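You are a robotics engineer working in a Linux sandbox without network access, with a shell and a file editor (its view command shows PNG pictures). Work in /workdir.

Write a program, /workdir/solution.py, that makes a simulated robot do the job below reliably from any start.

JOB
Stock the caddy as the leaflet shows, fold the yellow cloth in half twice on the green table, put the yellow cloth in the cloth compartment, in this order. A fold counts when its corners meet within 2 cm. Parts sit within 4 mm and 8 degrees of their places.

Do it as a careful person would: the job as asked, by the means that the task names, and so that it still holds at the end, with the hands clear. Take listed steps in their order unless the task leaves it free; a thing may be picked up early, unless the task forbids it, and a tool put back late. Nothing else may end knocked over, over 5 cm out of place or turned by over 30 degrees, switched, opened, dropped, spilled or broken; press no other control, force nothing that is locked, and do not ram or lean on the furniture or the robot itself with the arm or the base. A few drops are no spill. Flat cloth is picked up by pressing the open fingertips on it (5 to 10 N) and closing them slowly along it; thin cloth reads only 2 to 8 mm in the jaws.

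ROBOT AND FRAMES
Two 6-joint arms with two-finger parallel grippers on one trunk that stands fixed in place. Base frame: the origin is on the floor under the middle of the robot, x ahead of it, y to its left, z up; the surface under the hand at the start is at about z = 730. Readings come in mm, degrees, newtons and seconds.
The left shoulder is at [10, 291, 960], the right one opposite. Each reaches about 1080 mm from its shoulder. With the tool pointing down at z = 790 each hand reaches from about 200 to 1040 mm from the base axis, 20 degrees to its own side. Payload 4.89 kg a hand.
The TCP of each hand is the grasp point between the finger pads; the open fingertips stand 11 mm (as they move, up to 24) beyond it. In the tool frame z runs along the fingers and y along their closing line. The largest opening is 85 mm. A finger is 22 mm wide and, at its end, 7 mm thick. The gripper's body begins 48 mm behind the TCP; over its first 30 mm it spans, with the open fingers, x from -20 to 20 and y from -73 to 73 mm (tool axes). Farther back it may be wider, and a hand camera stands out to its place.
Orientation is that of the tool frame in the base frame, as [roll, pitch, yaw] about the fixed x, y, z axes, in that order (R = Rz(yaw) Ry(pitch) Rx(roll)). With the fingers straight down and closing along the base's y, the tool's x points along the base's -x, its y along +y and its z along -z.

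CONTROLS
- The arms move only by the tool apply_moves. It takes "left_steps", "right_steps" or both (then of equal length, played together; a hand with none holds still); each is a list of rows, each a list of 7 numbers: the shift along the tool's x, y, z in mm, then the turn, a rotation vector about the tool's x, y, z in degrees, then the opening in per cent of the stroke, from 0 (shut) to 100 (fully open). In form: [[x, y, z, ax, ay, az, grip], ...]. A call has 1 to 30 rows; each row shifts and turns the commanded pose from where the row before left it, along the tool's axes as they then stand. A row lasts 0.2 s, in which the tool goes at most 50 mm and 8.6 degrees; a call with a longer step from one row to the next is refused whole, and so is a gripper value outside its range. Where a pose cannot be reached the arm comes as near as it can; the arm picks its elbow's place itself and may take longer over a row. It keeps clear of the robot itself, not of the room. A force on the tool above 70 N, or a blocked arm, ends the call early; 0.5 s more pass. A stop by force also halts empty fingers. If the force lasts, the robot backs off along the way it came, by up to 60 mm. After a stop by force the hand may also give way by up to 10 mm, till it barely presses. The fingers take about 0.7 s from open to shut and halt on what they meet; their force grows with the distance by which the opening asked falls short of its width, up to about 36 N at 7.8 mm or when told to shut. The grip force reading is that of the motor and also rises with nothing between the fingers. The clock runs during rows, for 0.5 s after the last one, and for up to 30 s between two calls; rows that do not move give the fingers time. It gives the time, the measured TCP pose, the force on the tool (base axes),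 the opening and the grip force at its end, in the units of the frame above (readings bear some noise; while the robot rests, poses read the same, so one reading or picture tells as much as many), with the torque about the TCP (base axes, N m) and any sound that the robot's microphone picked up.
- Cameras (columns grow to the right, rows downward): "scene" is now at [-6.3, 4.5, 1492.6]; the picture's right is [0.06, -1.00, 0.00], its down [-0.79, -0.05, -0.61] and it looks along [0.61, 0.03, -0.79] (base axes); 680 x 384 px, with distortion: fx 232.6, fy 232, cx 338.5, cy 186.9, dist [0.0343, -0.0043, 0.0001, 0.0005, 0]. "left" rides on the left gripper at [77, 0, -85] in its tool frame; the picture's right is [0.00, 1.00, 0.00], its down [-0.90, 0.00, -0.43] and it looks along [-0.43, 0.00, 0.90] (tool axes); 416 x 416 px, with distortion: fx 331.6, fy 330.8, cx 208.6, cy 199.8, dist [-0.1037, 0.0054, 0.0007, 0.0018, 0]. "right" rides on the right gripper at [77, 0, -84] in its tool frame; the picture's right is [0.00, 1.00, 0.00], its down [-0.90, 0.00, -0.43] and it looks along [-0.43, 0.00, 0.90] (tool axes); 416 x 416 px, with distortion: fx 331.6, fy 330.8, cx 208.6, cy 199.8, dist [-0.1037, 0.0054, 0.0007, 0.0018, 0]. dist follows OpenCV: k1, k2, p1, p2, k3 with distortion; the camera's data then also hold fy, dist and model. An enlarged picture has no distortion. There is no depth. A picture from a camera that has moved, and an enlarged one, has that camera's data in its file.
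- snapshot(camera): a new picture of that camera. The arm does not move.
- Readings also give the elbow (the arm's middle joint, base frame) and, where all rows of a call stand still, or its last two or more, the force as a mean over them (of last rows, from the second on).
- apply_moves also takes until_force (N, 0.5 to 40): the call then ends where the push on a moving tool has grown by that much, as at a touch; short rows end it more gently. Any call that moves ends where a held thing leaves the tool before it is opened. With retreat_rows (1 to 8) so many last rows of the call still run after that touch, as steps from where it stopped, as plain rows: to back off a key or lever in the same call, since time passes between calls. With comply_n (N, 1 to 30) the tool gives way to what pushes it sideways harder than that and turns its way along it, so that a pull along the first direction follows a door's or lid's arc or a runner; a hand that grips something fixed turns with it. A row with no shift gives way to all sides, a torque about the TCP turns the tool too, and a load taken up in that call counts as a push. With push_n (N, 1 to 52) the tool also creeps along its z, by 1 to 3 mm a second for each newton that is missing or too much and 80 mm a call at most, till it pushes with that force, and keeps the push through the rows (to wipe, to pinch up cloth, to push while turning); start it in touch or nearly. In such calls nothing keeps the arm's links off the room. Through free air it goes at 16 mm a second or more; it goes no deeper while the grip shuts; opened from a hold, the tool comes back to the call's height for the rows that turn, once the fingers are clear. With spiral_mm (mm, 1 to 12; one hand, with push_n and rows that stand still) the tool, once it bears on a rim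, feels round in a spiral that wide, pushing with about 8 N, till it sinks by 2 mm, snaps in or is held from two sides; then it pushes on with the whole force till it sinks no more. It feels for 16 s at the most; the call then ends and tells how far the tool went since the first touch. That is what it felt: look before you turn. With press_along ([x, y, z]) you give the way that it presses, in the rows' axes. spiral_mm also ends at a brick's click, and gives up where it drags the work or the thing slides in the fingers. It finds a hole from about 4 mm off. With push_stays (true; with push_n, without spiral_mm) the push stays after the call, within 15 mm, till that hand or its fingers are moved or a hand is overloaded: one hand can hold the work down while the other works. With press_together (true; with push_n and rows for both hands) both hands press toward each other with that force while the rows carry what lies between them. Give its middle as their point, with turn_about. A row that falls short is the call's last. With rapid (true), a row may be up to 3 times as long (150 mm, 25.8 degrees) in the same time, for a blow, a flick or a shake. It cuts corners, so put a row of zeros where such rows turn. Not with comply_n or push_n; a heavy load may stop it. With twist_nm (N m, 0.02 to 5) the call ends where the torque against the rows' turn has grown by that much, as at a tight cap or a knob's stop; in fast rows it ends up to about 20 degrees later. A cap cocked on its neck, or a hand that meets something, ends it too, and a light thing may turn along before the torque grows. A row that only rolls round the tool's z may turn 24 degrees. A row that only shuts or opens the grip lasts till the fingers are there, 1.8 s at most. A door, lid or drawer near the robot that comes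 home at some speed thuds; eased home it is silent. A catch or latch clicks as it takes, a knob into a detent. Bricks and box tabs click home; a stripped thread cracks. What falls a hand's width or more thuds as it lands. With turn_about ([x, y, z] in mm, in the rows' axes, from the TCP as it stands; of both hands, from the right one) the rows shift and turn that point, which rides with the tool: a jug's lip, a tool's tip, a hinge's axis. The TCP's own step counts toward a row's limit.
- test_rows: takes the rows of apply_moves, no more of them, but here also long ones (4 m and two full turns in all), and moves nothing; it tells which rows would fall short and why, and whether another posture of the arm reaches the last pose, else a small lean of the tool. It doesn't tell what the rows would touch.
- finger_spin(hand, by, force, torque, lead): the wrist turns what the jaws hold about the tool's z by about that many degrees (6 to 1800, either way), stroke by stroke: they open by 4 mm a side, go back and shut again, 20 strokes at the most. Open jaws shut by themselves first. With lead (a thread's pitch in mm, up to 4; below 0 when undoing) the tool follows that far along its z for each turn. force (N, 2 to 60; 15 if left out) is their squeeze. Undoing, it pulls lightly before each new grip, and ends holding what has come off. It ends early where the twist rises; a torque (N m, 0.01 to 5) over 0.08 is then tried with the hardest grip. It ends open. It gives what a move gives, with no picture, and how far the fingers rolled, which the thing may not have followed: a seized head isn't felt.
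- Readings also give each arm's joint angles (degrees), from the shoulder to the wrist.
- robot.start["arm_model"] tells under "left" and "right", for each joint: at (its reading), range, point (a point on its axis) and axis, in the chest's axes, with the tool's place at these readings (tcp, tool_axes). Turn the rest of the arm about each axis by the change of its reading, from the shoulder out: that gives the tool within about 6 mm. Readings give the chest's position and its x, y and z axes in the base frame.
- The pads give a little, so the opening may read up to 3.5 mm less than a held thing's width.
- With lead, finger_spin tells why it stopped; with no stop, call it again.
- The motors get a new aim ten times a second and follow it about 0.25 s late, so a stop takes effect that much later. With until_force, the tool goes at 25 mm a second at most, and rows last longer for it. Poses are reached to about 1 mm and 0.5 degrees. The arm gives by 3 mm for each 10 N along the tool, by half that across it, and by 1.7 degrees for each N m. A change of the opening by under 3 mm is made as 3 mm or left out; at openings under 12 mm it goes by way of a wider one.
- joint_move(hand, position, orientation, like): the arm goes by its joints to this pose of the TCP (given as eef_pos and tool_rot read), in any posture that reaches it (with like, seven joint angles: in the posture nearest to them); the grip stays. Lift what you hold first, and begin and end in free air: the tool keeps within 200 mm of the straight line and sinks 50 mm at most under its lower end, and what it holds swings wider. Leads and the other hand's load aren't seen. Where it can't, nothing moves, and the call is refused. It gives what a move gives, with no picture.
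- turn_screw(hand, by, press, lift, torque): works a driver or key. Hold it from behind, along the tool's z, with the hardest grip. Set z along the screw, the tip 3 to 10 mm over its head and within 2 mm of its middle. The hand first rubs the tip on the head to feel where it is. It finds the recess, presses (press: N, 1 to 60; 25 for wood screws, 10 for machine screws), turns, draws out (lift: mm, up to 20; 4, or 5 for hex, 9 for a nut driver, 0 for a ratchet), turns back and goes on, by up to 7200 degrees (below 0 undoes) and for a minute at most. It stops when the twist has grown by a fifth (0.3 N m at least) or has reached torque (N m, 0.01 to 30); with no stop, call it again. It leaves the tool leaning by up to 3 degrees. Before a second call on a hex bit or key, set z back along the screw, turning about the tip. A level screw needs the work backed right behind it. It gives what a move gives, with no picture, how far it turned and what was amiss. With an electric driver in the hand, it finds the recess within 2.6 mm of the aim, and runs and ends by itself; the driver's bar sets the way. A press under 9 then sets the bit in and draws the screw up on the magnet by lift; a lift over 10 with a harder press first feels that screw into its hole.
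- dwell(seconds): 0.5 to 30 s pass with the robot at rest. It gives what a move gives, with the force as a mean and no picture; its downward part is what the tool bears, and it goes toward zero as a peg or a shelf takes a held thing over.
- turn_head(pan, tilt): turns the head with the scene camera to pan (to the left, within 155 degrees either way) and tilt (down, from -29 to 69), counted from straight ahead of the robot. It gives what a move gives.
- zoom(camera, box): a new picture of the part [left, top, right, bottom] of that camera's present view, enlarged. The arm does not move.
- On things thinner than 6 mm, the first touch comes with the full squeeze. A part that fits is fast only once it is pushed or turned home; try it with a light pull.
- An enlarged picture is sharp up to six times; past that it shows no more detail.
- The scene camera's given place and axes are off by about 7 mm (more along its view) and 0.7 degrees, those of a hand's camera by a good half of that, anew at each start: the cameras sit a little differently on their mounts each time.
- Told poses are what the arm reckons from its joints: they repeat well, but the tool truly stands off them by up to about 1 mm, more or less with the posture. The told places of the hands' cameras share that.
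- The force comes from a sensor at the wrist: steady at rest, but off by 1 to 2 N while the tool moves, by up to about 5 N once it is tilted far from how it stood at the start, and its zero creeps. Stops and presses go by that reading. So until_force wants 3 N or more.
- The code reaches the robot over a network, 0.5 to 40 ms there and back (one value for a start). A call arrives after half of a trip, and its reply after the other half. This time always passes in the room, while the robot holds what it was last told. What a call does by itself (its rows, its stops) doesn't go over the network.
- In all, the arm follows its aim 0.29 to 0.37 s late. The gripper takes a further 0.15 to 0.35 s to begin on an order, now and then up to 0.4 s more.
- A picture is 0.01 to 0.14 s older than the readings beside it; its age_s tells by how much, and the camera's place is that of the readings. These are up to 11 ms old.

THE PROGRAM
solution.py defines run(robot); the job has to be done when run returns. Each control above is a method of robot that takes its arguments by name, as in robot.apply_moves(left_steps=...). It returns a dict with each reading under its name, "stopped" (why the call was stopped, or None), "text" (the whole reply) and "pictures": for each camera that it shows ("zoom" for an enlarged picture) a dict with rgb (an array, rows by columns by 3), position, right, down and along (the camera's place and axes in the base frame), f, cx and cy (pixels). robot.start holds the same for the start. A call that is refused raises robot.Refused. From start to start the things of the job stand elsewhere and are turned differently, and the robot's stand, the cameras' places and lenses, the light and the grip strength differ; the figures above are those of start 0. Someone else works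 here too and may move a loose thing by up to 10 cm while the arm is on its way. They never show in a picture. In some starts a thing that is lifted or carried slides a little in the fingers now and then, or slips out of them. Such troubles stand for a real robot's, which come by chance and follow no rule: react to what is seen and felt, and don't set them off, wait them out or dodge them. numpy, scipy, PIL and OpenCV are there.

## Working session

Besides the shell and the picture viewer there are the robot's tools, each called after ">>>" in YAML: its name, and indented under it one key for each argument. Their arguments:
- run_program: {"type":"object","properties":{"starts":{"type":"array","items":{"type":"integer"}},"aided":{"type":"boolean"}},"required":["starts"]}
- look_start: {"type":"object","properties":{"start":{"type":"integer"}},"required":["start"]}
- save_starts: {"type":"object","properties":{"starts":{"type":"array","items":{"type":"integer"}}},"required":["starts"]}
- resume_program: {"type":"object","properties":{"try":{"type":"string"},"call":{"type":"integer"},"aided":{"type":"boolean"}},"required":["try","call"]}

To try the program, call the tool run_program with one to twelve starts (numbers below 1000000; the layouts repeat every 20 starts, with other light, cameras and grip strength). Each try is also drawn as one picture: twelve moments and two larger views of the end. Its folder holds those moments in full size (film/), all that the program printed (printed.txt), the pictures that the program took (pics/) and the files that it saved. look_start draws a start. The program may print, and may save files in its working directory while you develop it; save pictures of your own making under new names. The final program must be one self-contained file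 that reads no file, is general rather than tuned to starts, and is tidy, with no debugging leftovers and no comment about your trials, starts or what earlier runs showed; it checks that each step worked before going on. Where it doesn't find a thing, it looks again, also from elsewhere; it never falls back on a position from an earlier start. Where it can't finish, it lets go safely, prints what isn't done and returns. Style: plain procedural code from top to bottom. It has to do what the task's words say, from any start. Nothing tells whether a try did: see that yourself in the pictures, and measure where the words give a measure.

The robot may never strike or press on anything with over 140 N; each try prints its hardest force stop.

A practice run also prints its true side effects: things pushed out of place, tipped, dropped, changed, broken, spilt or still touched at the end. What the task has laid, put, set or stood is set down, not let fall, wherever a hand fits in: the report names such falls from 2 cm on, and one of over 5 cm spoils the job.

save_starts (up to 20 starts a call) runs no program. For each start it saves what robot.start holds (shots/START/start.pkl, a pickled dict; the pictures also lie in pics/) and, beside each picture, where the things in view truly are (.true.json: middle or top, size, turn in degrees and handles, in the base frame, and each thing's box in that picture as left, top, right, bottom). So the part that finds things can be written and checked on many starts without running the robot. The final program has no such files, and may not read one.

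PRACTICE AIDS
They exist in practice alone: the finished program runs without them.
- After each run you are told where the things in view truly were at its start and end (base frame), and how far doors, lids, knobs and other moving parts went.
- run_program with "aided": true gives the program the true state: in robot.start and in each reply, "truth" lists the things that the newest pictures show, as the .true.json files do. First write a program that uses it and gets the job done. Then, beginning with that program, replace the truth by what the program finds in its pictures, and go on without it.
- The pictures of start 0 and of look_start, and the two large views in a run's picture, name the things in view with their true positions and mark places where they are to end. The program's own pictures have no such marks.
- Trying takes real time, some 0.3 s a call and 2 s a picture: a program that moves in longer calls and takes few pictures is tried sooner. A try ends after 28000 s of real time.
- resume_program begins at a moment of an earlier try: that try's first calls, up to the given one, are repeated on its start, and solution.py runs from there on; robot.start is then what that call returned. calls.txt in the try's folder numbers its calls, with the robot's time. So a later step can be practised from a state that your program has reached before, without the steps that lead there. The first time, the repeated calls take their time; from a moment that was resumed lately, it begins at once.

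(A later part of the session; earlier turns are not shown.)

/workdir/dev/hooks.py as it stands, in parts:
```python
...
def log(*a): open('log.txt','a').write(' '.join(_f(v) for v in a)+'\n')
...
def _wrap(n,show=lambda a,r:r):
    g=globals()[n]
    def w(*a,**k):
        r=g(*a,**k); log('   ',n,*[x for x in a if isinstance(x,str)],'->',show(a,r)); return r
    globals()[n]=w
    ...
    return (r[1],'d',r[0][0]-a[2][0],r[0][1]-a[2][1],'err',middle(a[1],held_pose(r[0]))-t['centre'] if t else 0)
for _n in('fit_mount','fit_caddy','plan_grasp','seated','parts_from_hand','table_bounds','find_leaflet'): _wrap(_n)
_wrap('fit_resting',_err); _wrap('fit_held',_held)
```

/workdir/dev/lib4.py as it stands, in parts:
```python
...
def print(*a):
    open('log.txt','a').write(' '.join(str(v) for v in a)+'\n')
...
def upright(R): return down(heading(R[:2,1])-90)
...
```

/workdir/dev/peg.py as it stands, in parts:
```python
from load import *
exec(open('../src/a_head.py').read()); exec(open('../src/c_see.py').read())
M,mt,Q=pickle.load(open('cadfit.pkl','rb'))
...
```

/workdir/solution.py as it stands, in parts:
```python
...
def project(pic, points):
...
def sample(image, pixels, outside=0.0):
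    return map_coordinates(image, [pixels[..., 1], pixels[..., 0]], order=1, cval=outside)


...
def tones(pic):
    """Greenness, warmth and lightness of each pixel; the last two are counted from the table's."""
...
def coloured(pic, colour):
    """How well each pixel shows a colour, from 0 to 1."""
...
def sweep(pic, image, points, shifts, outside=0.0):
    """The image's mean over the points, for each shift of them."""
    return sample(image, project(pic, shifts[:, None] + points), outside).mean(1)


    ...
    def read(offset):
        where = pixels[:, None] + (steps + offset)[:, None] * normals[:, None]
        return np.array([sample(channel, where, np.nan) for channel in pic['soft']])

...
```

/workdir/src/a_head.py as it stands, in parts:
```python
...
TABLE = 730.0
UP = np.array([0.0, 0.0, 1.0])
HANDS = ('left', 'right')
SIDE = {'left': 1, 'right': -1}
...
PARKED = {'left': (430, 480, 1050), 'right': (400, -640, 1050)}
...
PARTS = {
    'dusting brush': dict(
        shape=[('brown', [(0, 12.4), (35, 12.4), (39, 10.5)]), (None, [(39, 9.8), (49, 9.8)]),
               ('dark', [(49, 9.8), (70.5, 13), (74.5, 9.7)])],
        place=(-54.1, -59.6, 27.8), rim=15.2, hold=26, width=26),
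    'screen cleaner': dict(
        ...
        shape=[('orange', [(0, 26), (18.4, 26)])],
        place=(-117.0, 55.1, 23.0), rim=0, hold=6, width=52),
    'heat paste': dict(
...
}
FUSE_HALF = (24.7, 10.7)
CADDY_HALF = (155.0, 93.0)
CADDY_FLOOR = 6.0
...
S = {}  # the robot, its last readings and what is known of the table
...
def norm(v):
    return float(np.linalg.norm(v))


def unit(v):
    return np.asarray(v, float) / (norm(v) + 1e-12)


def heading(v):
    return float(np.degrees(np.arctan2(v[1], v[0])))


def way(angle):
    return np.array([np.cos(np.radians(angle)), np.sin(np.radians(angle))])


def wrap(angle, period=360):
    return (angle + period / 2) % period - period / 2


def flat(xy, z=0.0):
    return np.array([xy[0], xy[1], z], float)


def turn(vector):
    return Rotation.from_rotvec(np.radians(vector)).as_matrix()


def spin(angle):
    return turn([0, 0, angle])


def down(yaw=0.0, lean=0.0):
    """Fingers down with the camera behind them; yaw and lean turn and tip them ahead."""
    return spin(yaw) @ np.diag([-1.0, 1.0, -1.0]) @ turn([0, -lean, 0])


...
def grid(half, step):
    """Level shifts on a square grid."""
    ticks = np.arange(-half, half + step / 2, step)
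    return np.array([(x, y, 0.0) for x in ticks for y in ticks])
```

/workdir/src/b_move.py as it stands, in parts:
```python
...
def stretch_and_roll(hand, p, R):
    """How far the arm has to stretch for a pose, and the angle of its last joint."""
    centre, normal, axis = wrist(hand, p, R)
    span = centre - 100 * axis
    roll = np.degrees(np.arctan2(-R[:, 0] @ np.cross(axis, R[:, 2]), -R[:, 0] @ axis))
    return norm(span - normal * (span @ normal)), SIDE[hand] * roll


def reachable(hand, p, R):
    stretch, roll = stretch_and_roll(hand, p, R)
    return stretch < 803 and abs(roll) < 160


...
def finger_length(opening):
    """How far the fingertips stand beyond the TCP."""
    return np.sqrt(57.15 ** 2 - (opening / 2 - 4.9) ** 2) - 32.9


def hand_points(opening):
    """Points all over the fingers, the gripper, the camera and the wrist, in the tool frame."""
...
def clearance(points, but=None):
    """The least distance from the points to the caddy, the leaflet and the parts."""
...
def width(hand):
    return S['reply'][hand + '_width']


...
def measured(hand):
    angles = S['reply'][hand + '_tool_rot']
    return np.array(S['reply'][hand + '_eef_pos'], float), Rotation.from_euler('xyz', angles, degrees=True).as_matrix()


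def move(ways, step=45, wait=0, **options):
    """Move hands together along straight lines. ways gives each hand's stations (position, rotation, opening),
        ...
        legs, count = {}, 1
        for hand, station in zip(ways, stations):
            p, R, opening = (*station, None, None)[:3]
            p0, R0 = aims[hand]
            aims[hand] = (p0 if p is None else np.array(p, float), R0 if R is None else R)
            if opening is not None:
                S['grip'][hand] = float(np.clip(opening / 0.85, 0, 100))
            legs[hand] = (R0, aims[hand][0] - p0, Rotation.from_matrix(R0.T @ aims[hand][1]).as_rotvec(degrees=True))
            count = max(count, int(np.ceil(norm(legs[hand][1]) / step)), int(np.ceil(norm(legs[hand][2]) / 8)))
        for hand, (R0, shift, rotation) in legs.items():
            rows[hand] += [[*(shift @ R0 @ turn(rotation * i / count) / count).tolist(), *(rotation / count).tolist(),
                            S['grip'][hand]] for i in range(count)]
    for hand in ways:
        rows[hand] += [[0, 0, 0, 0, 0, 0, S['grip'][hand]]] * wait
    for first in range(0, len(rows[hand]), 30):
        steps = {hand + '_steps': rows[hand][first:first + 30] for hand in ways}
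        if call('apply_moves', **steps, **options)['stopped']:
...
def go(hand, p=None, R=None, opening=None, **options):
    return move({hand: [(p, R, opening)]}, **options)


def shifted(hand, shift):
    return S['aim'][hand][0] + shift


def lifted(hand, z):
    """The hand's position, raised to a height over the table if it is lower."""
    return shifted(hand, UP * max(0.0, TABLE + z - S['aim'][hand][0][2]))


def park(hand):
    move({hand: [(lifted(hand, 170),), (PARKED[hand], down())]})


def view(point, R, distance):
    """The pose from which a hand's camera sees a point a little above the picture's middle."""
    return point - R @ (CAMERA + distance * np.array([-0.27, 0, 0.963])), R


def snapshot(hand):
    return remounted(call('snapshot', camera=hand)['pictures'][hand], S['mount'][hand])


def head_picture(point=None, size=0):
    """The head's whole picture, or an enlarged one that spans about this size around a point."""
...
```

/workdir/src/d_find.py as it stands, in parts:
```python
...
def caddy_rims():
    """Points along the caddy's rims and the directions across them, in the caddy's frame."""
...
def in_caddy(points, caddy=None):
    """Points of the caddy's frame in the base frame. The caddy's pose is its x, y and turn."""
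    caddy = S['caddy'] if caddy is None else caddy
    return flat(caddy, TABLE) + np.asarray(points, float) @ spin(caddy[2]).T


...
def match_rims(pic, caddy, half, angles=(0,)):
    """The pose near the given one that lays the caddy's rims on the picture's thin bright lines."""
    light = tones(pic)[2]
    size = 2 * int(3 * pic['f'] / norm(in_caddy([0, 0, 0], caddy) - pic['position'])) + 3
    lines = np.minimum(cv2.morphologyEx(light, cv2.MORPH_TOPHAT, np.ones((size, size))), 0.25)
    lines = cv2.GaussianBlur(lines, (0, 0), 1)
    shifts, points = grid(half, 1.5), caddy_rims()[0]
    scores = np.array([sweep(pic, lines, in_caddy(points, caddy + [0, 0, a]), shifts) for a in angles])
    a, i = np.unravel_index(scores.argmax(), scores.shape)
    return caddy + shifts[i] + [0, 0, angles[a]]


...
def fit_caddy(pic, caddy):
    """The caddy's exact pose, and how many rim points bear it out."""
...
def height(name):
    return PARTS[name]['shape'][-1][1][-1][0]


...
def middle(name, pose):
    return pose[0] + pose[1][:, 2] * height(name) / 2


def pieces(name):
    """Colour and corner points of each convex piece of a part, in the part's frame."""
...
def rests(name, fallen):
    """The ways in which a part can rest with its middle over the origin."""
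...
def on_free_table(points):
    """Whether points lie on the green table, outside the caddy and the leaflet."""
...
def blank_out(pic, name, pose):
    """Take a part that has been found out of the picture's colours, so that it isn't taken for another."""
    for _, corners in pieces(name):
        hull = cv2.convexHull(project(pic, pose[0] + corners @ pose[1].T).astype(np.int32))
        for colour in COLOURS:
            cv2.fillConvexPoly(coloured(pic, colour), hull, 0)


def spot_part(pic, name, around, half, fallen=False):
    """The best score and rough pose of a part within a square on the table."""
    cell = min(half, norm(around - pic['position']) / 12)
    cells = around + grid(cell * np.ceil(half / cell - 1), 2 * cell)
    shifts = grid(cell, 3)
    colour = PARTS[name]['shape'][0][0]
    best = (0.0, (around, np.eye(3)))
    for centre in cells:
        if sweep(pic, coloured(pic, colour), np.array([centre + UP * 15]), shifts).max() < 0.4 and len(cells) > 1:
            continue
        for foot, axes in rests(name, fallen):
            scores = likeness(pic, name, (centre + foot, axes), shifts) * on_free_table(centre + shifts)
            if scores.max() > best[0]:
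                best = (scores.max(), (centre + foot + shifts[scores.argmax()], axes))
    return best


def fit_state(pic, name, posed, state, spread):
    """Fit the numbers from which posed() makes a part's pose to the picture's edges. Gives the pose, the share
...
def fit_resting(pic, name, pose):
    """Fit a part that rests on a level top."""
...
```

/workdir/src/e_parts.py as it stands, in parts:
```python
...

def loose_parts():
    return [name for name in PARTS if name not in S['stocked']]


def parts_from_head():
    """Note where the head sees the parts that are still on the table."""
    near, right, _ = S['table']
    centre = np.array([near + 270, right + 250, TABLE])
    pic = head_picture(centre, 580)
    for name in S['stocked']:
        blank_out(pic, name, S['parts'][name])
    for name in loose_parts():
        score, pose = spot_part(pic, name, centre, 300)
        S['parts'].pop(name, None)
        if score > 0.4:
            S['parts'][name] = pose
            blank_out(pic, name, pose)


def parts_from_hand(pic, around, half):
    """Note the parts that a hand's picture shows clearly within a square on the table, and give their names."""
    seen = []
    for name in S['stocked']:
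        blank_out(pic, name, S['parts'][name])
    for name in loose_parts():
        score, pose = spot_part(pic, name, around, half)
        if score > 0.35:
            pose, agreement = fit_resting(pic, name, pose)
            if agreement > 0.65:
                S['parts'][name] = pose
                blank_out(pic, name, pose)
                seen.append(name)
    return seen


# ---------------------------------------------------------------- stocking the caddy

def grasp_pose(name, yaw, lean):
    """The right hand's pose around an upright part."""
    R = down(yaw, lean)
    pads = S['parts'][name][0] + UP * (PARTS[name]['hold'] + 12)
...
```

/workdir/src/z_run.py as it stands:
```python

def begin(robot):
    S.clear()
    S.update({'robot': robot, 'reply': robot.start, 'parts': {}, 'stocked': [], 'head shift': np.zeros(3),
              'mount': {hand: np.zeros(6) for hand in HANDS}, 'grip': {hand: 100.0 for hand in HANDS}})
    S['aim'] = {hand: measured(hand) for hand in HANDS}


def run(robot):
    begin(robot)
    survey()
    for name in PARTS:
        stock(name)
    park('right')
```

```bash
cd /workdir/src; python3 - <<'E'
s=open('e_parts.py').read()
i=s.index("def loose_parts")
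s=s[:i]+'''def loose_parts():
    return [name for name in PARTS if name not in S['stocked']]


def parts_from_head():
    """Note where the head sees parts standing on the table."""
    near, right, _ = S['table']
    centre = np.array([near + 270, right + 250, TABLE])
    pic = head_picture(centre, 580)
    for name in S['stocked']:
        blank_out(pic, name, S['parts'][name])
    for name in loose_parts():
        score, pose = spot_part(pic, name, centre, 300)
        if score > 0.4:
            S['parts'][name] = pose
            blank_out(pic, name, pose)


def parts_from_hand(wanted, around, half):
    """Note the parts that the right hand's camera shows clearly near a point. Tells whether the wanted one, which
    may also have fallen over, is among them."""
    pic, seen = snapshot('right'), []
    for name in S['stocked']:
        blank_out(pic, name, S['parts'][name])
    for name in loose_parts():
        best = (0.0, None)
        for fallen in (False, True):
            if not fallen or (name == wanted and (best[0] < 0.85 or name in S['dropped'])):
                score, pose = spot_part(pic, name, flat(around, TABLE), half, fallen)
                if score > 0.35:
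                    pose, agreement = fit_resting(pic, name, pose)
                    best = max(best, (agreement, pose), key=lambda fit: fit[0])
        if best[0] > 0.68:
            S['parts'][name] = same_way_up(name, best[1])
            blank_out(pic, name, best[1])
            seen.append(name)
    return wanted in seen


def flipped(name, pose):
    return pose[0] + pose[1][:, 2] * height(name), pose[1] @ turn([180, 0, 0])


def same_way_up(name, pose):
    """The outlines of two parts don't tell top from foot, so what was known of that is kept."""
    known = S['parts'].get(name)
    if name in ('fuse pack', 'heat paste') and known and known[1][:, 2] @ pose[1][:, 2] < -0.7:
        return flipped(name, pose)
    return pose


def search(name, last_seen):
    """Look for a part from above, beginning where it was last."""
    near, right, _ = S['table']
    spots = [np.array([near + x, right + y, TABLE]) for x in (130, 330, 480) for y in (130, 330, 530)]
    for spot in [flat(last_seen, TABLE)] + sorted(spots, key=lambda spot: norm(spot[:2] - last_seen[:2])):
        poses = [view(spot, down(0, lean), distance) for distance in (330, 400, 470) for lean in (-8, 5, 20, 35)]
        points = hand_points(85)
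        for p, R in poses:
            if p[2] > TABLE + 150 and reachable('right', p, R) and clearance(p + points @ R.T) > 25:
                travel('right', p, R, 85)
                if parts_from_hand(name, spot, 170):
                    return
                break
    park('right')
    parts_from_head()
    if name not in S['parts']:
        raise RuntimeError(f"the {name} wasn't found")


# ---------------------------------------------------------------- stocking the caddy
# How a part is held is told by its foot and its axes in the tool frame.

def backed_off(p, R, z):
    """The pose moved back along the fingers to a height over the table."""
    return p + R[:, 2] * (TABLE + z - p[2]) / R[2, 2], R


def held_pose(held):
    p, R = measured('right')
    return p + R @ held[0], R @ held[1]


def upright_lean(held):
    """The lean of the hand at which the held part stands upright."""
    return heading(-held[1][::-2, 2])


def next_lean(held, lean):
    """The lean at which a part that was taken at this lean can rest most nearly upright."""
    leans = [a for a in (lean, lean - 90, lean + 90) if -60 < a < 50]
    return min(leans, key=lambda a: abs(wrap(a - upright_lean(held))))


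def fits_holder(name, held, span, lean):
    return span == PARTS[name]['width'] and abs(upright_lean(held) - lean) < 5 and -10 < lean < 34


def grasps(name):
    """The ways to close the right hand on a part as it rests: effort, yaw, lean, pose, span and how it is held."""
    foot, axes = S['parts'][name]
    axis, part = axes[:, 2], PARTS[name]
    if name == 'fuse pack':
        closings = [(axes[:, k], span) for k, span in ((1, part['width']), (0, 50)) if abs(axes[2, k]) < 0.5]
    elif abs(axis[2]) > 0.7:
        closings = [(flat(way(angle)), part['width']) for angle in range(0, 180, 15)]
    else:
        closings = [(unit(np.cross(UP, axis)), part['width'])]
    for closing, span in closings:
        for yaw in (wrap(heading(closing) - 90), wrap(heading(closing) + 90)):
            for lean in (0, 8, -8, 16, -16, 24, -24, 32, 36, 45, -45, -55):
                R = down(yaw, lean)
                below = 10 * abs(R[2, 2]) + 11 * abs(R[2, 0])
                pads = foot + axis * (part['hold'] + below if axis[2] > 0.7 else height(name) * (0.62 + 0.3 * axis[2]))
                pads[2] = max(pads[2], TABLE + below + 3)
                p = pads - R[:, 2] * (finger_length(span) - 10)
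                own = axes if name == 'fuse pack' else np.c_[np.cross(R[:, 1], axis), R[:, 1], axis]
                held = ((foot - p) @ R * [1, 0, 1], R.T @ own)
                if fits_holder(name, held, span, lean):
                    effort = abs(yaw) / 30 + abs(lean) / 3
                else:
                    effort = 14 + abs(wrap(next_lean(held, lean) - upright_lean(held))) / 6 + abs(yaw) / 60 + abs(lean) / 30
                yield effort, yaw, lean, (p, R), span, held


def plan_grasp(name):
    """The grasp with the most room and the least effort: its lean, pose, span and how the part is then held."""
    best = (np.inf,)
    for effort, yaw, lean, (p, R), span, held in sorted(grasps(name), key=lambda grasp: grasp[0]):
        high = backed_off(p, R, 150)[0]
        if effort < best[0] and reachable('right', p, R) and reachable('right', high, R):
            points = hand_points(span + JAW_ROOM) @ R.T
            room = min(clearance(q + points, name) for q in np.linspace(p, high, 5))
            cost = effort + max(0, 12 - room) + 10 * max(0, 4 - room)
            if cost < best[0] and (p + points)[:, 2].min() > TABLE + 1:
                best = (cost, lean, (p, R), span, held)
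    if best[0] == np.inf:
        raise RuntimeError(f'the {name} is out of reach')
    return best[1:]


def pick(name):
    """Take a part as it rests. Gives the hand's lean, the span in the jaws and how the part is held, or None."""
    for attempt in range(4):
        before = middle(name, S['parts'][name])
        _, pose, span, _ = plan_grasp(name)
        travel('right', *backed_off(*pose, 150), span + JAW_ROOM)
        if not parts_from_hand(name, before, 130):
            return None
        lean, pose, span, _ = plan_grasp(name)
        if norm(middle(name, S['parts'][name]) - before) > 25:
            continue
        top = max((S['parts'][name][0] + corners @ S['parts'][name][1].T)[:, 2].max() for _, corners in pieces(name))
        travel('right', *backed_off(*pose, 150), span + JAW_ROOM, then=[backed_off(*pose, top - TABLE + 42)])
        closer, agreement = fit_resting(snapshot('right'), name, S['parts'][name])
        shift = middle(name, closer) - middle(name, S['parts'][name])
        if agreement > 0.5 and norm(shift) < 3:
            break
    else:
        return None
    _, _, _, held = plan_grasp(name)
    p, R = pose[0] + shift, pose[1]
    reached = go('right', p, until_force=4) or norm(measured('right')[0] - p) < 2
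    if reached:
        go('right', opening=span - 10)
    if not reached or abs(width('right') - span + 1) > 4:
        go('right', opening=span + JAW_ROOM, wait=2)
        go('right', *backed_off(p, R, 150))
        return None
    del S['parts'][name]
    return lean, span, (held[0] + (p - measured('right')[0]) @ R * [1, 0, 1], held[1])


def load_points(name, span, held):
    """Points on the hand and on the part in it, in the tool frame."""
    corners = np.vstack([corners[::3] if len(corners) > 8 else corners for _, corners in pieces(name)])
    return np.vstack([hand_points(span), held[0] + np.vstack([corners, corners * [1, 1, 0.6]]) @ held[1].T])


def carry(name, span, held, p, R):
    """Take the held part to a pose, no higher than its way needs. Tells whether it is still in the fingers."""
    points = load_points(name, span, held)
    start = S['aim']['right']
    for rise in range(45, 200, 20):
        first = backed_off(*start, start[0][2] - TABLE + rise) if start[1][2, 2] < -0.8 else (start[0] + UP * rise, start[1])
        lowest = (p + points @ R.T)[:, 2].min() - TABLE
        stations = [first] + route('right', first, (p + UP * max(0, rise - lowest), R))
        clouds = [q + points @ A.T for q, A in along_route(stations)]
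        if min(min(clearance(cloud), cloud[:, 2].min() - TABLE) for cloud in clouds) > 12:
            break
    move({'right': stations + [(p, R)]}, step=32, wait=1)
    return abs(width('right') - span) < 5 and not S['reply']['stopped']


def set_down(name, span, held, lean):
    """Put the held part on a free spot of the table, as nearly upright as the grasp allows."""
    near, right, _ = S['table']
    body, hand = load_points(name, span, held)[len(hand_points(span)):], hand_points(span + JAW_ROOM)
    here, best = measured('right')[0], (np.inf,)
    for yaw in range(-180, 180, 30):
        R = down(yaw, next_lean(held, lean))
        axis = R @ held[1][:, 2]
        awkward = abs(wrap(heading(-axis))) / 15 if abs(axis[2]) < 0.7 else abs(yaw) / 60
        for spot in ((near + x, right + y) for x in range(100, 400, 45) for y in range(80, 330, 45)):
            p = flat(np.subtract(spot, (body @ R.T).mean(0)[:2]), TABLE - (body @ R.T)[:, 2].min())
            effort = awkward + norm(p - here) / 150
            if effort < best[0] and reachable('right', p, R) and reachable('right', p + UP * 130, R):
                cost = effort + max(0, 60 - clearance(p + body @ R.T)) / 4 + max(0, 20 - clearance(p + hand @ R.T))
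                if cost < best[0]:
                    best = (cost, p, R)
    _, p, R = best
    if not carry(name, span, held, p + UP * 18, R):
        return False
    go('right', p - UP * 4, step=4, until_force=4)
    S['parts'][name] = held_pose(held)
    go('right', opening=span + JAW_ROOM, wait=1)
    go('right', *backed_off(*S['aim']['right'], 150))
    return True


def over_holder(name, held, z):
    """The hand's pose that holds the part upright over its holder, with its foot at a height over the table."""
    R = down(S['caddy'][2], upright_lean(held))
    return in_caddy([*PARTS[name]['place'][:2], z]) - R @ held[0], R


def upside_down(pic, name, pose):
    """Whether a held fuse pack lacks its print on top, or the heat paste shows its label's lines the wrong way up."""
    foot, axes = pose
    light = tones(pic)[2]
    if name == 'fuse pack':
        top = sample(light, project(pic, foot + (grid(1, 0.1) * [17, 4, 0] + UP * height(name)) @ axes.T))
        return np.percentile(top, 70) - np.percentile(top, 10) < 0.25
    if name == 'heat paste':
        facing = heading((pic['position'] - foot) @ axes)
        heights = np.arange(8, 30.1, 0.5)
        side = np.array([[flat(14 * way(facing + angle), z) for angle in range(-40, 41, 8)] for z in heights])
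        profile = np.median(sample(light, project(pic, foot + side @ axes.T)), axis=1)
        return heights[3:-3][np.argmax(profile[:-6] + profile[6:] - 2 * profile[3:-3])] < 18.5
    return False


def refind_caddy(pic):
    """Correct the caddy's pose from a hand's picture. Tells whether enough of its rims were seen."""
    for half, angles in ((6, (0,)), (120, range(-12, 13, 3))):
        caddy, support = fit_caddy(pic, match_rims(pic, S['caddy'], half, angles))
        if support > 45:
            shift = flat(caddy - S['caddy'])
            S['caddy'] = caddy
            for name in S['stocked']:
                S['parts'][name] = holder_pose(name)
            return norm(shift)
    return None


def holder_pose(name):
    return in_caddy([*PARTS[name]['place'][:2], CADDY_FLOOR]), spin(S['caddy'][2])


def insert(name, span, held, lean):
    """Set the held part into its holder, or else back on the table. Tells whether it went into the holder."""
    rim = PARTS[name]['place'][2]
    for attempt in range(3):
        if not carry(name, span, held, *over_holder(name, held, rim + 20)):
            return False
        pic = snapshot('right')
        shift = refind_caddy(pic)
        if shift is None or shift < 8:
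            break
    if name in S['dropped'] and upside_down(pic, name, held_pose(held)):
        set_down(name, span, flipped(name, held), lean)
        return False
    axis = held[1][:, 2]
    off_centre = fit_state(pic, name, lambda x: held_pose((held[0] + [0, x[0], 0] + x[1] * axis, held[1])), (0, 0), (0.5, 3))[2][0]
    p, R = over_holder(name, (held[0] + [0, np.clip(off_centre, -1, 1), 0], held[1]), rim + 12)
    go('right', p, R, wait=1)
    go('right', shifted('right', flat(p - measured('right')[0])))
    go('right', shifted('right', -UP * (rim + 18 - CADDY_FLOOR)), step=4, until_force=6)
    for limit, feeling in ((CADDY_FLOOR + 3, {}), (rim - 5.5, {'spiral_mm': 4})):
        if held_pose(held)[0][2] > TABLE + limit and width('right') > span - 5:
            move({'right': [(None,)] * 6}, push_n=9, press_along=(-UP @ R).tolist(), **feeling)
    if held_pose(held)[0][2] > TABLE + rim - 5.5 and not S['reply']['stopped'] and width('right') > span - 5:
        set_down(name, span, held, lean)
        return False
    go('right', opening=span + (4 if name == 'tape roll' else 9), wait=1)
    go('right', lifted('right', 150), wait=1)
    return True


def seated(name):
    """Whether the right hand's camera sees the part standing in its holder."""
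    pic = snapshot('right')
    refind_caddy(pic)
    pose, agreement = fit_resting(pic, name, holder_pose(name))
    likely = likeness(pic, name, pose, np.zeros((1, 3)))[0]
    return agreement > 0.5 and likely > 0.25 and norm(pose[0] - holder_pose(name)[0]) < 3.5


def stock(name):
    last_seen = in_caddy([0, -230, 0])
    for attempt in range(10):
        if name not in S['parts']:
            search(name, last_seen)
        grasp = pick(name)
        if grasp is None:
            last_seen = S['parts'].pop(name)[0]
            continue
        lean, span, held = grasp
        taken = measured('right')[0]
        if not fits_holder(name, held, span, lean):
            set_down(name, span, held, lean)
        elif insert(name, span, held, lean) and seated(name):
            S['stocked'].append(name)
            S['parts'][name] = holder_pose(name)
            return
        if name not in S['parts']:
            S['dropped'].add(name)
            last_seen = (taken + measured('right')[0]) / 2
    raise RuntimeError(f"the {name} didn't get into its holder")

'''
open('e_parts.py','w').write(s)
s=open('a_head.py').read()
s=s.replace("FUSE_HALF =","JAW_ROOM = 11.0\nFUSE_HALF =").replace("place=(-117.0, 55.1, 23.0)","place=(-117.0, 54.5, 23.0)")
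open('a_head.py','w').write(s)
s=open('z_run.py').read()
s=s.replace("'stocked': [],","'stocked': [], 'dropped': set(),")
open('z_run.py','w').write(s)
s=open('b_move.py').read()
s=s.replace('''def park(hand):
    move({hand: [(lifted(hand, 170),), (PARKED[hand], down())]})
''','''def route(hand, start, goal):
    """Stations from one pose to another that turn the last joint through its middle, not against its stop."""
    first, last = (stretch_and_roll(hand, *pose)[1] for pose in (start, goal))
    if abs(last - first) < 140:
        return [goal]
    return [((start[0] + goal[0]) / 2, goal[1] @ spin(SIDE[hand] * (first - last) / 2)), goal]


def along_route(stations):
    """Poses on the way through the stations."""
    for (p0, R0), (p1, R1) in zip(stations, stations[1:]):
        rotation = Rotation.from_matrix(R0.T @ R1).as_rotvec(degrees=True)
        for share in np.linspace(0, 1, int(norm(p1 - p0) / 25 + norm(rotation) / 20) + 2):
            yield p0 + share * (p1 - p0), R0 @ turn(share * rotation)


def travel(hand, p, R, opening=None, then=()):
    """Take an empty hand to a pose over the things on the table, and on through further stations."""
    points = hand_points(85)
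    for z in (150, 220, 290, 360):
        first = (lifted(hand, z), S['aim'][hand][1])
        stations = [first] + route(hand, first, (p + UP * max(0, TABLE + z - p[2]), R))
        if 'leaflet' not in S or min(clearance(q + points @ A.T) for q, A in along_route(stations)) > 8:
            break
    stations = [first] + [(q, A, opening) for q, A in stations[1:] + [(p, R)]]
    return move({hand: stations + list(then)}, wait=1)


def park(hand):
    travel(hand, np.array(PARKED[hand], float), down())
''')
s=s.replace('''            count = max(count, int(np.ceil(norm(legs[hand][1]) / step)), int(np.ceil(norm(legs[hand][2]) / 8)))''','''            count = max(count, int(np.ceil(norm(legs[hand][1]) / step)), int(np.ceil(norm(legs[hand][2]) / 8)))''')
open('b_move.py','w').write(s)
s=open('d_find.py').read()
s=s.replace('''        if sweep(pic, coloured(pic, colour), np.array([centre + UP * 15]), shifts).max() < 0.4 and len(cells) > 1:
            continue
''','''        free = on_free_table(centre + shifts)
        if (sweep(pic, coloured(pic, colour), np.array([centre + UP * 15]), shifts) * free).max() < 0.4:
            continue
''').replace("shifts) * on_free_table(centre + shifts)","shifts) * free")
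s=s.replace("    shifts, points = grid(half, 1.5), caddy_rims()[0]","    shifts, points = grid(half, max(1.5, half / 50)), caddy_rims()[0]")
open('d_find.py','w').write(s)
s=open('../dev/hooks.py').read()
s=s.replace("_wrap('fit_held',_held)","_wrap('plan_grasp',lambda a,r:(r[0],round(heading(r[1][1][:,1])-90),r[2])); _wrap('likeness',lambda a,r:r) if 0 else 0").replace("'plan_grasp','seated'","'upside_down','seated'")
s+='''
_lk=likeness
def likeness(pic,name,pose,shifts):
    r=_lk(pic,name,pose,shifts)
    if len(shifts)==1: log('    likeness',name,r)
    return r
'''
open('../dev/hooks.py','w').write(s)
E
../build.sh dev/hooks.py; cd ..; python3 - <<'E'
exec(open('solution.py').read())
for h in HANDS:
    p=np.array([600,0,800.]); print(h,stretch_and_roll(h,p,down(0)),stretch_and_roll(h,p,down(0)@spin(20)))
    print([round(stretch_and_roll(h,*s)[1]) for s in [(p,down(-110))]+route(h,(p,down(-110)),(p,down(120)))])
for l in (0,20,-50): print(upright_lean((0,down(0,l).T)))
E
```

```text
1084 solution.py
left (576.712547442588, np.float64(26.579065038923687)) (576.712547442588, np.float64(6.579065038923688))
[-83, -98, 147]
right (576.7125474425881, np.float64(26.57906503892369)) (576.7125474425881, np.float64(46.57906503892369))
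[137, 152, -93]
-0.0
19.999999999999996
-50.00000000000001
```

```bash
cd /workdir; ls; ls src dev runs; wc -l src/*; cat build.sh; cat src/a_head.py src/b_move.py
```

```text
__pycache__
build.sh
dev
mont.py
pics
runs
seq.py
shots
show.sh
show2.sh
solution.py
src
start0
dev:
arm.py
c1.py
cadfit.pkl
cadfit.py
e1.py
e2.py
e3.py
e4.py
e5.py
e6.py
fitprof.py
flat2.py
flat3.py
flat4.py
geo.py
hooks.py
layouts.pkl
lib0.py
lib1.py
lib2.py
lib3.py
lib4.py
load.py
m0.py
m1.py
m2.py
m3.py
m4.py
m5.py
m6.py
m7.py
m8.py
mkset.py
mock.py
mock2.py
p1.py
pairs.pkl
peg.py
prof.py
sc.py
sc2.py
sil.pkl
t4.py
t5.py
t6.py
tfind.py
th.py

runs:
002_start0
003_start0
004_start0
004_start1
004_start2
005_start1
006_start0
006_start1
006_start2
006_start3
006_start4
006_start6
006_start7
006_start8
007_start0
008_start0
008_start1
008_start10
008_start11
008_start2
008_start3
008_start4
008_start6
008_start7
008_start8
009_start0
009_start1
009_start11
009_start13
009_start2
009_start3
009_start4
009_start7
010_start7
011_start7
012_start7
013_start7
014_start7
015_start7
016_start7
017_start7
018_start7
019_start7
020_start20
020_start21
020_start22
020_start23
020_start24
020_start25
020_start26
020_start28
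020_start29
020_start33
020_start37
020_start38
021_start23
021_start9
022_start0
022_start1
022_start13
022_start17
022_start2
022_start4
022_start5
022_start6
022_start7
022_start8

src:
a_head.py
b_move.py
c_see.py
d_find.py
e_parts.py
z_run.py
  118 src/a_head.py
  199 src/b_move.py
   74 src/c_see.py
  266 src/d_find.py
  365 src/e_parts.py
   14 src/z_run.py
 1036 total
#!/bin/bash
# build.sh [extra dev files]
cd /workdir; cat src/[a-z]_*.py "$@" > solution.py; python3 -m py_compile solution.py && python3 -m pyflakes solution.py 2>/dev/null; wc -l solution.py
"""Stock the caddy, fold the yellow cloth in half twice and lay it in the cloth compartment.

Lengths are in mm and angles in degrees. A pose is a position and a rotation matrix in the base frame.
"""
import cv2
import numpy as np
from scipy.ndimage import map_coordinates
from scipy.optimize import least_squares
from scipy.spatial.transform import Rotation

TABLE = 730.0
UP = np.array([0.0, 0.0, 1.0])
HANDS = ('left', 'right')
SIDE = {'left': 1, 'right': -1}
CAMERA = np.array([77.0, 0.0, -85.0])
PARKED = {'left': (430, 480, 1050), 'right': (400, -640, 1050)}

# The parts, in the leaflet's order. shape: convex pieces from the foot up, each a colour and (height, radius) pairs.
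# place: the holder's middle and the height of its rim, in the caddy's frame. rim: the rim's radius.
# hold: the fingertips' height on the part. width: what the jaws close on.
PARTS = {
    'dusting brush': dict(
        shape=[('brown', [(0, 12.4), (35, 12.4), (39, 10.5)]), (None, [(39, 9.8), (49, 9.8)]),
               ('dark', [(49, 9.8), (70.5, 13), (74.5, 9.7)])],
        place=(-54.1, -59.6, 27.8), rim=15.2, hold=26, width=26),
    'screen cleaner': dict(
        shape=[('blue', [(0, 15), (54, 15), (62, 13), (68, 9)]), ('white', [(65, 10), (87.5, 10), (88.5, 9)])],
        place=(-54.1, 0.2, 27.8), rim=17.7, hold=36, width=30),
    'contact spray can': dict(
        shape=[('red', [(0, 17.5), (63, 17.5)]), (None, [(63, 17.5), (74, 15.8)]),
               ('red', [(73, 15.8), (93, 15.8), (95, 14.3)])],
        place=(-54.1, 60.0, 27.8), rim=20.1, hold=46, width=35),
    'fuse pack': dict(
        shape=[('yellow', [(0, 1), (29, 1)])],
        place=(-116.7, -2.8, 17.6), rim=0, hold=15, width=22),
    'tape roll': dict(
        shape=[('orange', [(0, 26), (18.4, 26)])],
        place=(-117.0, 54.5, 23.0), rim=0, hold=6, width=52),
    'heat paste': dict(
        shape=[('grey', [(0, 14), (36, 14)]), ('white', [(36, 14), (37, 14)])],
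        place=(-130.8, -44.6, 19.7), rim=16.5, hold=18, width=28),
    'solder dispenser': dict(
        shape=[('green', [(0, 9.7), (51, 9.7)]), ('dark', [(51, 10.3), (59, 10.3), (61, 7)])],
        place=(-100.0, -70.2, 23.8), rim=12.5, hold=32, width=21),
}
JAW_ROOM = 11.0
FUSE_HALF = (24.7, 10.7)
CADDY_HALF = (155.0, 93.0)
CADDY_FLOOR = 6.0
COMPARTMENT = np.array([66.0, 0.0, CADDY_FLOOR])

# Ranges of greenness, warmth and lightness (see tones).
COLOURS = {
    'table': ((0.11, 0.30), (-0.12, 0.12), (-1.5, 0.9)),
    'grey': ((-0.08, 0.09), (0.02, 0.38), (-1.5, 1.5)),
    'red': ((-1.0, -0.11), (0.25, 2.5), (-2.0, 1.5)),
    'orange': ((-0.14, 0.16), (0.5, 2.5), (-1.2, 1.5)),
    'yellow': ((0.15, 1.0), (0.45, 2.5), (-1.3, 1.5)),
    'brown': ((-0.03, 0.18), (0.42, 1.05), (-1.3, 0.15)),
    'blue': ((-0.1, 0.25), (-2.0, -0.25), (-2.0, 1.0)),
    'green': ((0.27, 1.0), (-0.3, 0.25), (-1.8, -0.1)),
    'white': ((-0.07, 0.10), (0.08, 0.38), (-0.2, 1.5)),
    'dark': ((-0.08, 0.11), (0.0, 0.40), (-2.2, -0.2)),
}

S = {}  # the robot, its last readings and what is known of the table


# ---------------------------------------------------------------- geometry

def norm(v):
    return float(np.linalg.norm(v))


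def unit(v):
    return np.asarray(v, float) / (norm(v) + 1e-12)


def heading(v):
    return float(np.degrees(np.arctan2(v[1], v[0])))


def way(angle):
    return np.array([np.cos(np.radians(angle)), np.sin(np.radians(angle))])


def wrap(angle, period=360):
    return (angle + period / 2) % period - period / 2


def flat(xy, z=0.0):
    return np.array([xy[0], xy[1], z], float)


def turn(vector):
    return Rotation.from_rotvec(np.radians(vector)).as_matrix()


def spin(angle):
    return turn([0, 0, angle])


def down(yaw=0.0, lean=0.0):
    """Fingers down with the camera behind them; yaw and lean turn and tip them ahead."""
    return spin(yaw) @ np.diag([-1.0, 1.0, -1.0]) @ turn([0, -lean, 0])


def tipped(direction, angle):
    """The rotation that leans downward fingers toward a level direction."""
    d = unit(direction)
    return turn(angle * np.array([d[1], -d[0], 0]))


def grid(half, step):
    """Level shifts on a square grid."""
    ticks = np.arange(-half, half + step / 2, step)
    return np.array([(x, y, 0.0) for x in ticks for y in ticks])


# ---------------------------------------------------------------- the arms

def shoulder(hand):
    return np.array([60.0, 420.0 * SIDE[hand], 960.0])


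def wrist(hand, p, R):
    """The wrist's middle seen from the shoulder, the normal of the arm's plane and the axis that bends the wrist."""
    centre = p - 242 * R[:, 2] - shoulder(hand)
    swing = heading(centre) + SIDE[hand] * np.degrees(np.arcsin(min(1.0, 134 / norm(centre[:2]))))
    normal = flat(way(swing + 90))
    return centre, normal, unit(np.cross(R[:, 2], normal))


def stretch_and_roll(hand, p, R):
    """How far the arm has to stretch for a pose, and the angle of its last joint."""
    centre, normal, axis = wrist(hand, p, R)
    span = centre - 100 * axis
    roll = np.degrees(np.arctan2(-R[:, 0] @ np.cross(axis, R[:, 2]), -R[:, 0] @ axis))
    return norm(span - normal * (span @ normal)), SIDE[hand] * roll


def reachable(hand, p, R):
    stretch, roll = stretch_and_roll(hand, p, R)
    return stretch < 803 and abs(roll) < 160


def arm_line(hand, p, R):
    """Points along the arm from the elbow to the gripper's body."""
    centre, normal, axis = wrist(hand, p, R)
    bend = centre - 100 * axis
    forearm = bend + SIDE[hand] * 127 * normal
    span = forearm - normal * (forearm @ normal)
    length = min(norm(span), 816)
    along = (length ** 2 + 425 ** 2 - 392 ** 2) / (2 * length)
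    elbow = along * unit(span) + np.sqrt(max(0, 425 ** 2 - along ** 2)) * np.cross(unit(span), normal)
    joints = [elbow, forearm, bend, centre, centre + 142 * R[:, 2]]
    return shoulder(hand) + np.vstack([np.linspace(a, b, 8) for a, b in zip(joints, joints[1:])])


def arms_apart(poses):
    left, right = (arm_line(hand, *poses[hand][:2]) for hand in HANDS)
    return np.linalg.norm(left[:, None] - right, axis=2).min()


def finger_length(opening):
    """How far the fingertips stand beyond the TCP."""
    return np.sqrt(57.15 ** 2 - (opening / 2 - 4.9) ** 2) - 32.9


def hand_points(opening):
    """Points all over the fingers, the gripper, the camera and the wrist, in the tool frame."""
    tip, jaw = finger_length(opening), opening / 2
    boxes = [((-11, 11), (jaw, jaw + 8), (tip - 20, tip)), ((-11, 11), (jaw, jaw + 14), (tip - 40, tip - 20)),
             ((-14, 14), (jaw, jaw + 28), (-48, tip - 40)), ((-20, 20), (0, max(jaw + 31, 62)), (-78, -48)),
             ((-38, 38), (0, 50), (-150, -78)), ((50, 102), (0, 23), (-115, -74)), ((-45, 45), (0, 45), (-290, -150))]
    half = np.vstack([np.stack(np.meshgrid(*[np.linspace(a, b, int((b - a) / 14) + 2) for a, b in box]), -1).reshape(-1, 3)
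                      for box in boxes])
    return np.vstack([half, half * [1, -1, 1]])


def box_gap(local, half):
    beyond = abs(local) - half
    return (np.linalg.norm(np.maximum(beyond, 0), axis=1) + np.minimum(beyond.max(1), 0)).min()


def clearance(points, but=None):
    """The least distance from the points to the caddy, the leaflet and the parts."""
    foot, angle = S['leaflet']
    gaps = [box_gap((points - in_caddy([0, 0, 12])) @ spin(S['caddy'][2]), (*CADDY_HALF, 12)),
            box_gap((points - foot) @ spin(angle) @ turn([0, 20, 0]) - [70, 0, 141], (76, 216, 147))]
    for name, pose in S['parts'].items():
        if name != but:
            local = (points - middle(name, pose)) @ pose[1]
            if name == 'fuse pack':
                gaps.append(box_gap(local, (*FUSE_HALF, height(name) / 2)))
            else:
                gaps.append(box_gap(np.c_[np.hypot(local[:, 0], local[:, 1]), local[:, 2]], (radius(name), height(name) / 2)))
    return min(gaps)


def call(control, **arguments):
    reply = getattr(S['robot'], control)(**arguments)
    if 'left_eef_pos' in reply:
        S['reply'] = reply
    return reply


def width(hand):
    return S['reply'][hand + '_width']


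def force(hand):
    return np.array(S['reply'][hand + '_ft_force'], float)


def measured(hand):
    angles = S['reply'][hand + '_tool_rot']
    return np.array(S['reply'][hand + '_eef_pos'], float), Rotation.from_euler('xyz', angles, degrees=True).as_matrix()


def move(ways, step=45, wait=0, **options):
    """Move hands together along straight lines. ways gives each hand's stations (position, rotation, opening),
    where None or nothing keeps a value. Tells whether the move ran to its end."""
    aims = {hand: S['aim'][hand] for hand in ways}
    rows = {hand: [] for hand in ways}
    for stations in zip(*ways.values()):
        legs, count = {}, 1
        for hand, station in zip(ways, stations):
            p, R, opening = (*station, None, None)[:3]
            p0, R0 = aims[hand]
            aims[hand] = (p0 if p is None else np.array(p, float), R0 if R is None else R)
            if opening is not None:
                S['grip'][hand] = float(np.clip(opening / 0.85, 0, 100))
            legs[hand] = (R0, aims[hand][0] - p0, Rotation.from_matrix(R0.T @ aims[hand][1]).as_rotvec(degrees=True))
            count = max(count, int(np.ceil(norm(legs[hand][1]) / step)), int(np.ceil(norm(legs[hand][2]) / 8)))
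        for hand, (R0, shift, rotation) in legs.items():
            rows[hand] += [[*(shift @ R0 @ turn(rotation * i / count) / count).tolist(), *(rotation / count).tolist(),
                            S['grip'][hand]] for i in range(count)]
    for hand in ways:
        rows[hand] += [[0, 0, 0, 0, 0, 0, S['grip'][hand]]] * wait
    for first in range(0, len(rows[hand]), 30):
        steps = {hand + '_steps': rows[hand][first:first + 30] for hand in ways}
        if call('apply_moves', **steps, **options)['stopped']:
            break
    done = not S['reply']['stopped']
    for hand in ways:
        exact = done and 'push_n' not in options and norm(measured(hand)[0] - aims[hand][0]) < 8
        S['aim'][hand] = aims[hand] if exact else measured(hand)
    return done


def go(hand, p=None, R=None, opening=None, **options):
    return move({hand: [(p, R, opening)]}, **options)


def shifted(hand, shift):
    return S['aim'][hand][0] + shift


def lifted(hand, z):
    """The hand's position, raised to a height over the table if it is lower."""
    return shifted(hand, UP * max(0.0, TABLE + z - S['aim'][hand][0][2]))


def route(hand, start, goal):
    """Stations from one pose to another that turn the last joint through its middle, not against its stop."""
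    first, last = (stretch_and_roll(hand, *pose)[1] for pose in (start, goal))
    if abs(last - first) < 140:
        return [goal]
    return [((start[0] + goal[0]) / 2, goal[1] @ spin(SIDE[hand] * (first - last) / 2)), goal]


def along_route(stations):
    """Poses on the way through the stations."""
    for (p0, R0), (p1, R1) in zip(stations, stations[1:]):
        rotation = Rotation.from_matrix(R0.T @ R1).as_rotvec(degrees=True)
        for share in np.linspace(0, 1, int(norm(p1 - p0) / 25 + norm(rotation) / 20) + 2):
            yield p0 + share * (p1 - p0), R0 @ turn(share * rotation)


def travel(hand, p, R, opening=None, then=()):
    """Take an empty hand to a pose over the things on the table, and on through further stations."""
    points = hand_points(85)
    for z in (150, 220, 290, 360):
        first = (lifted(hand, z), S['aim'][hand][1])
        stations = [first] + route(hand, first, (p + UP * max(0, TABLE + z - p[2]), R))
        if 'leaflet' not in S or min(clearance(q + points @ A.T) for q, A in along_route(stations)) > 8:
            break
    stations = [first] + [(q, A, opening) for q, A in stations[1:] + [(p, R)]]
    return move({hand: stations + list(then)}, wait=1)


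def park(hand):
    travel(hand, np.array(PARKED[hand], float), down())


def view(point, R, distance):
    """The pose from which a hand's camera sees a point a little above the picture's middle."""
    return point - R @ (CAMERA + distance * np.array([-0.27, 0, 0.963])), R


def snapshot(hand):
    return remounted(call('snapshot', camera=hand)['pictures'][hand], S['mount'][hand])


def head_picture(point=None, size=0):
    """The head's whole picture, or an enlarged one that spans about this size around a point."""
    if point is None:
        pic = S['wide'] = call('snapshot', camera='scene')['pictures']['scene']
    else:
        wide = S['wide']
        u, v = project(wide, point - S['head shift'])
        half = size / 2 * wide['f'] / ((point - wide['position']) @ wide['along'])
        box = np.clip([u - 1.77 * half, v - half, u + 1.77 * half, v + half], 0, wide['rgb'].shape[1::-1] * 2)
        pic = call('zoom', camera='scene', box=[int(edge) for edge in box])['pictures']['zoom']
    return dict(pic, position=pic['position'] + S['head shift'])
```

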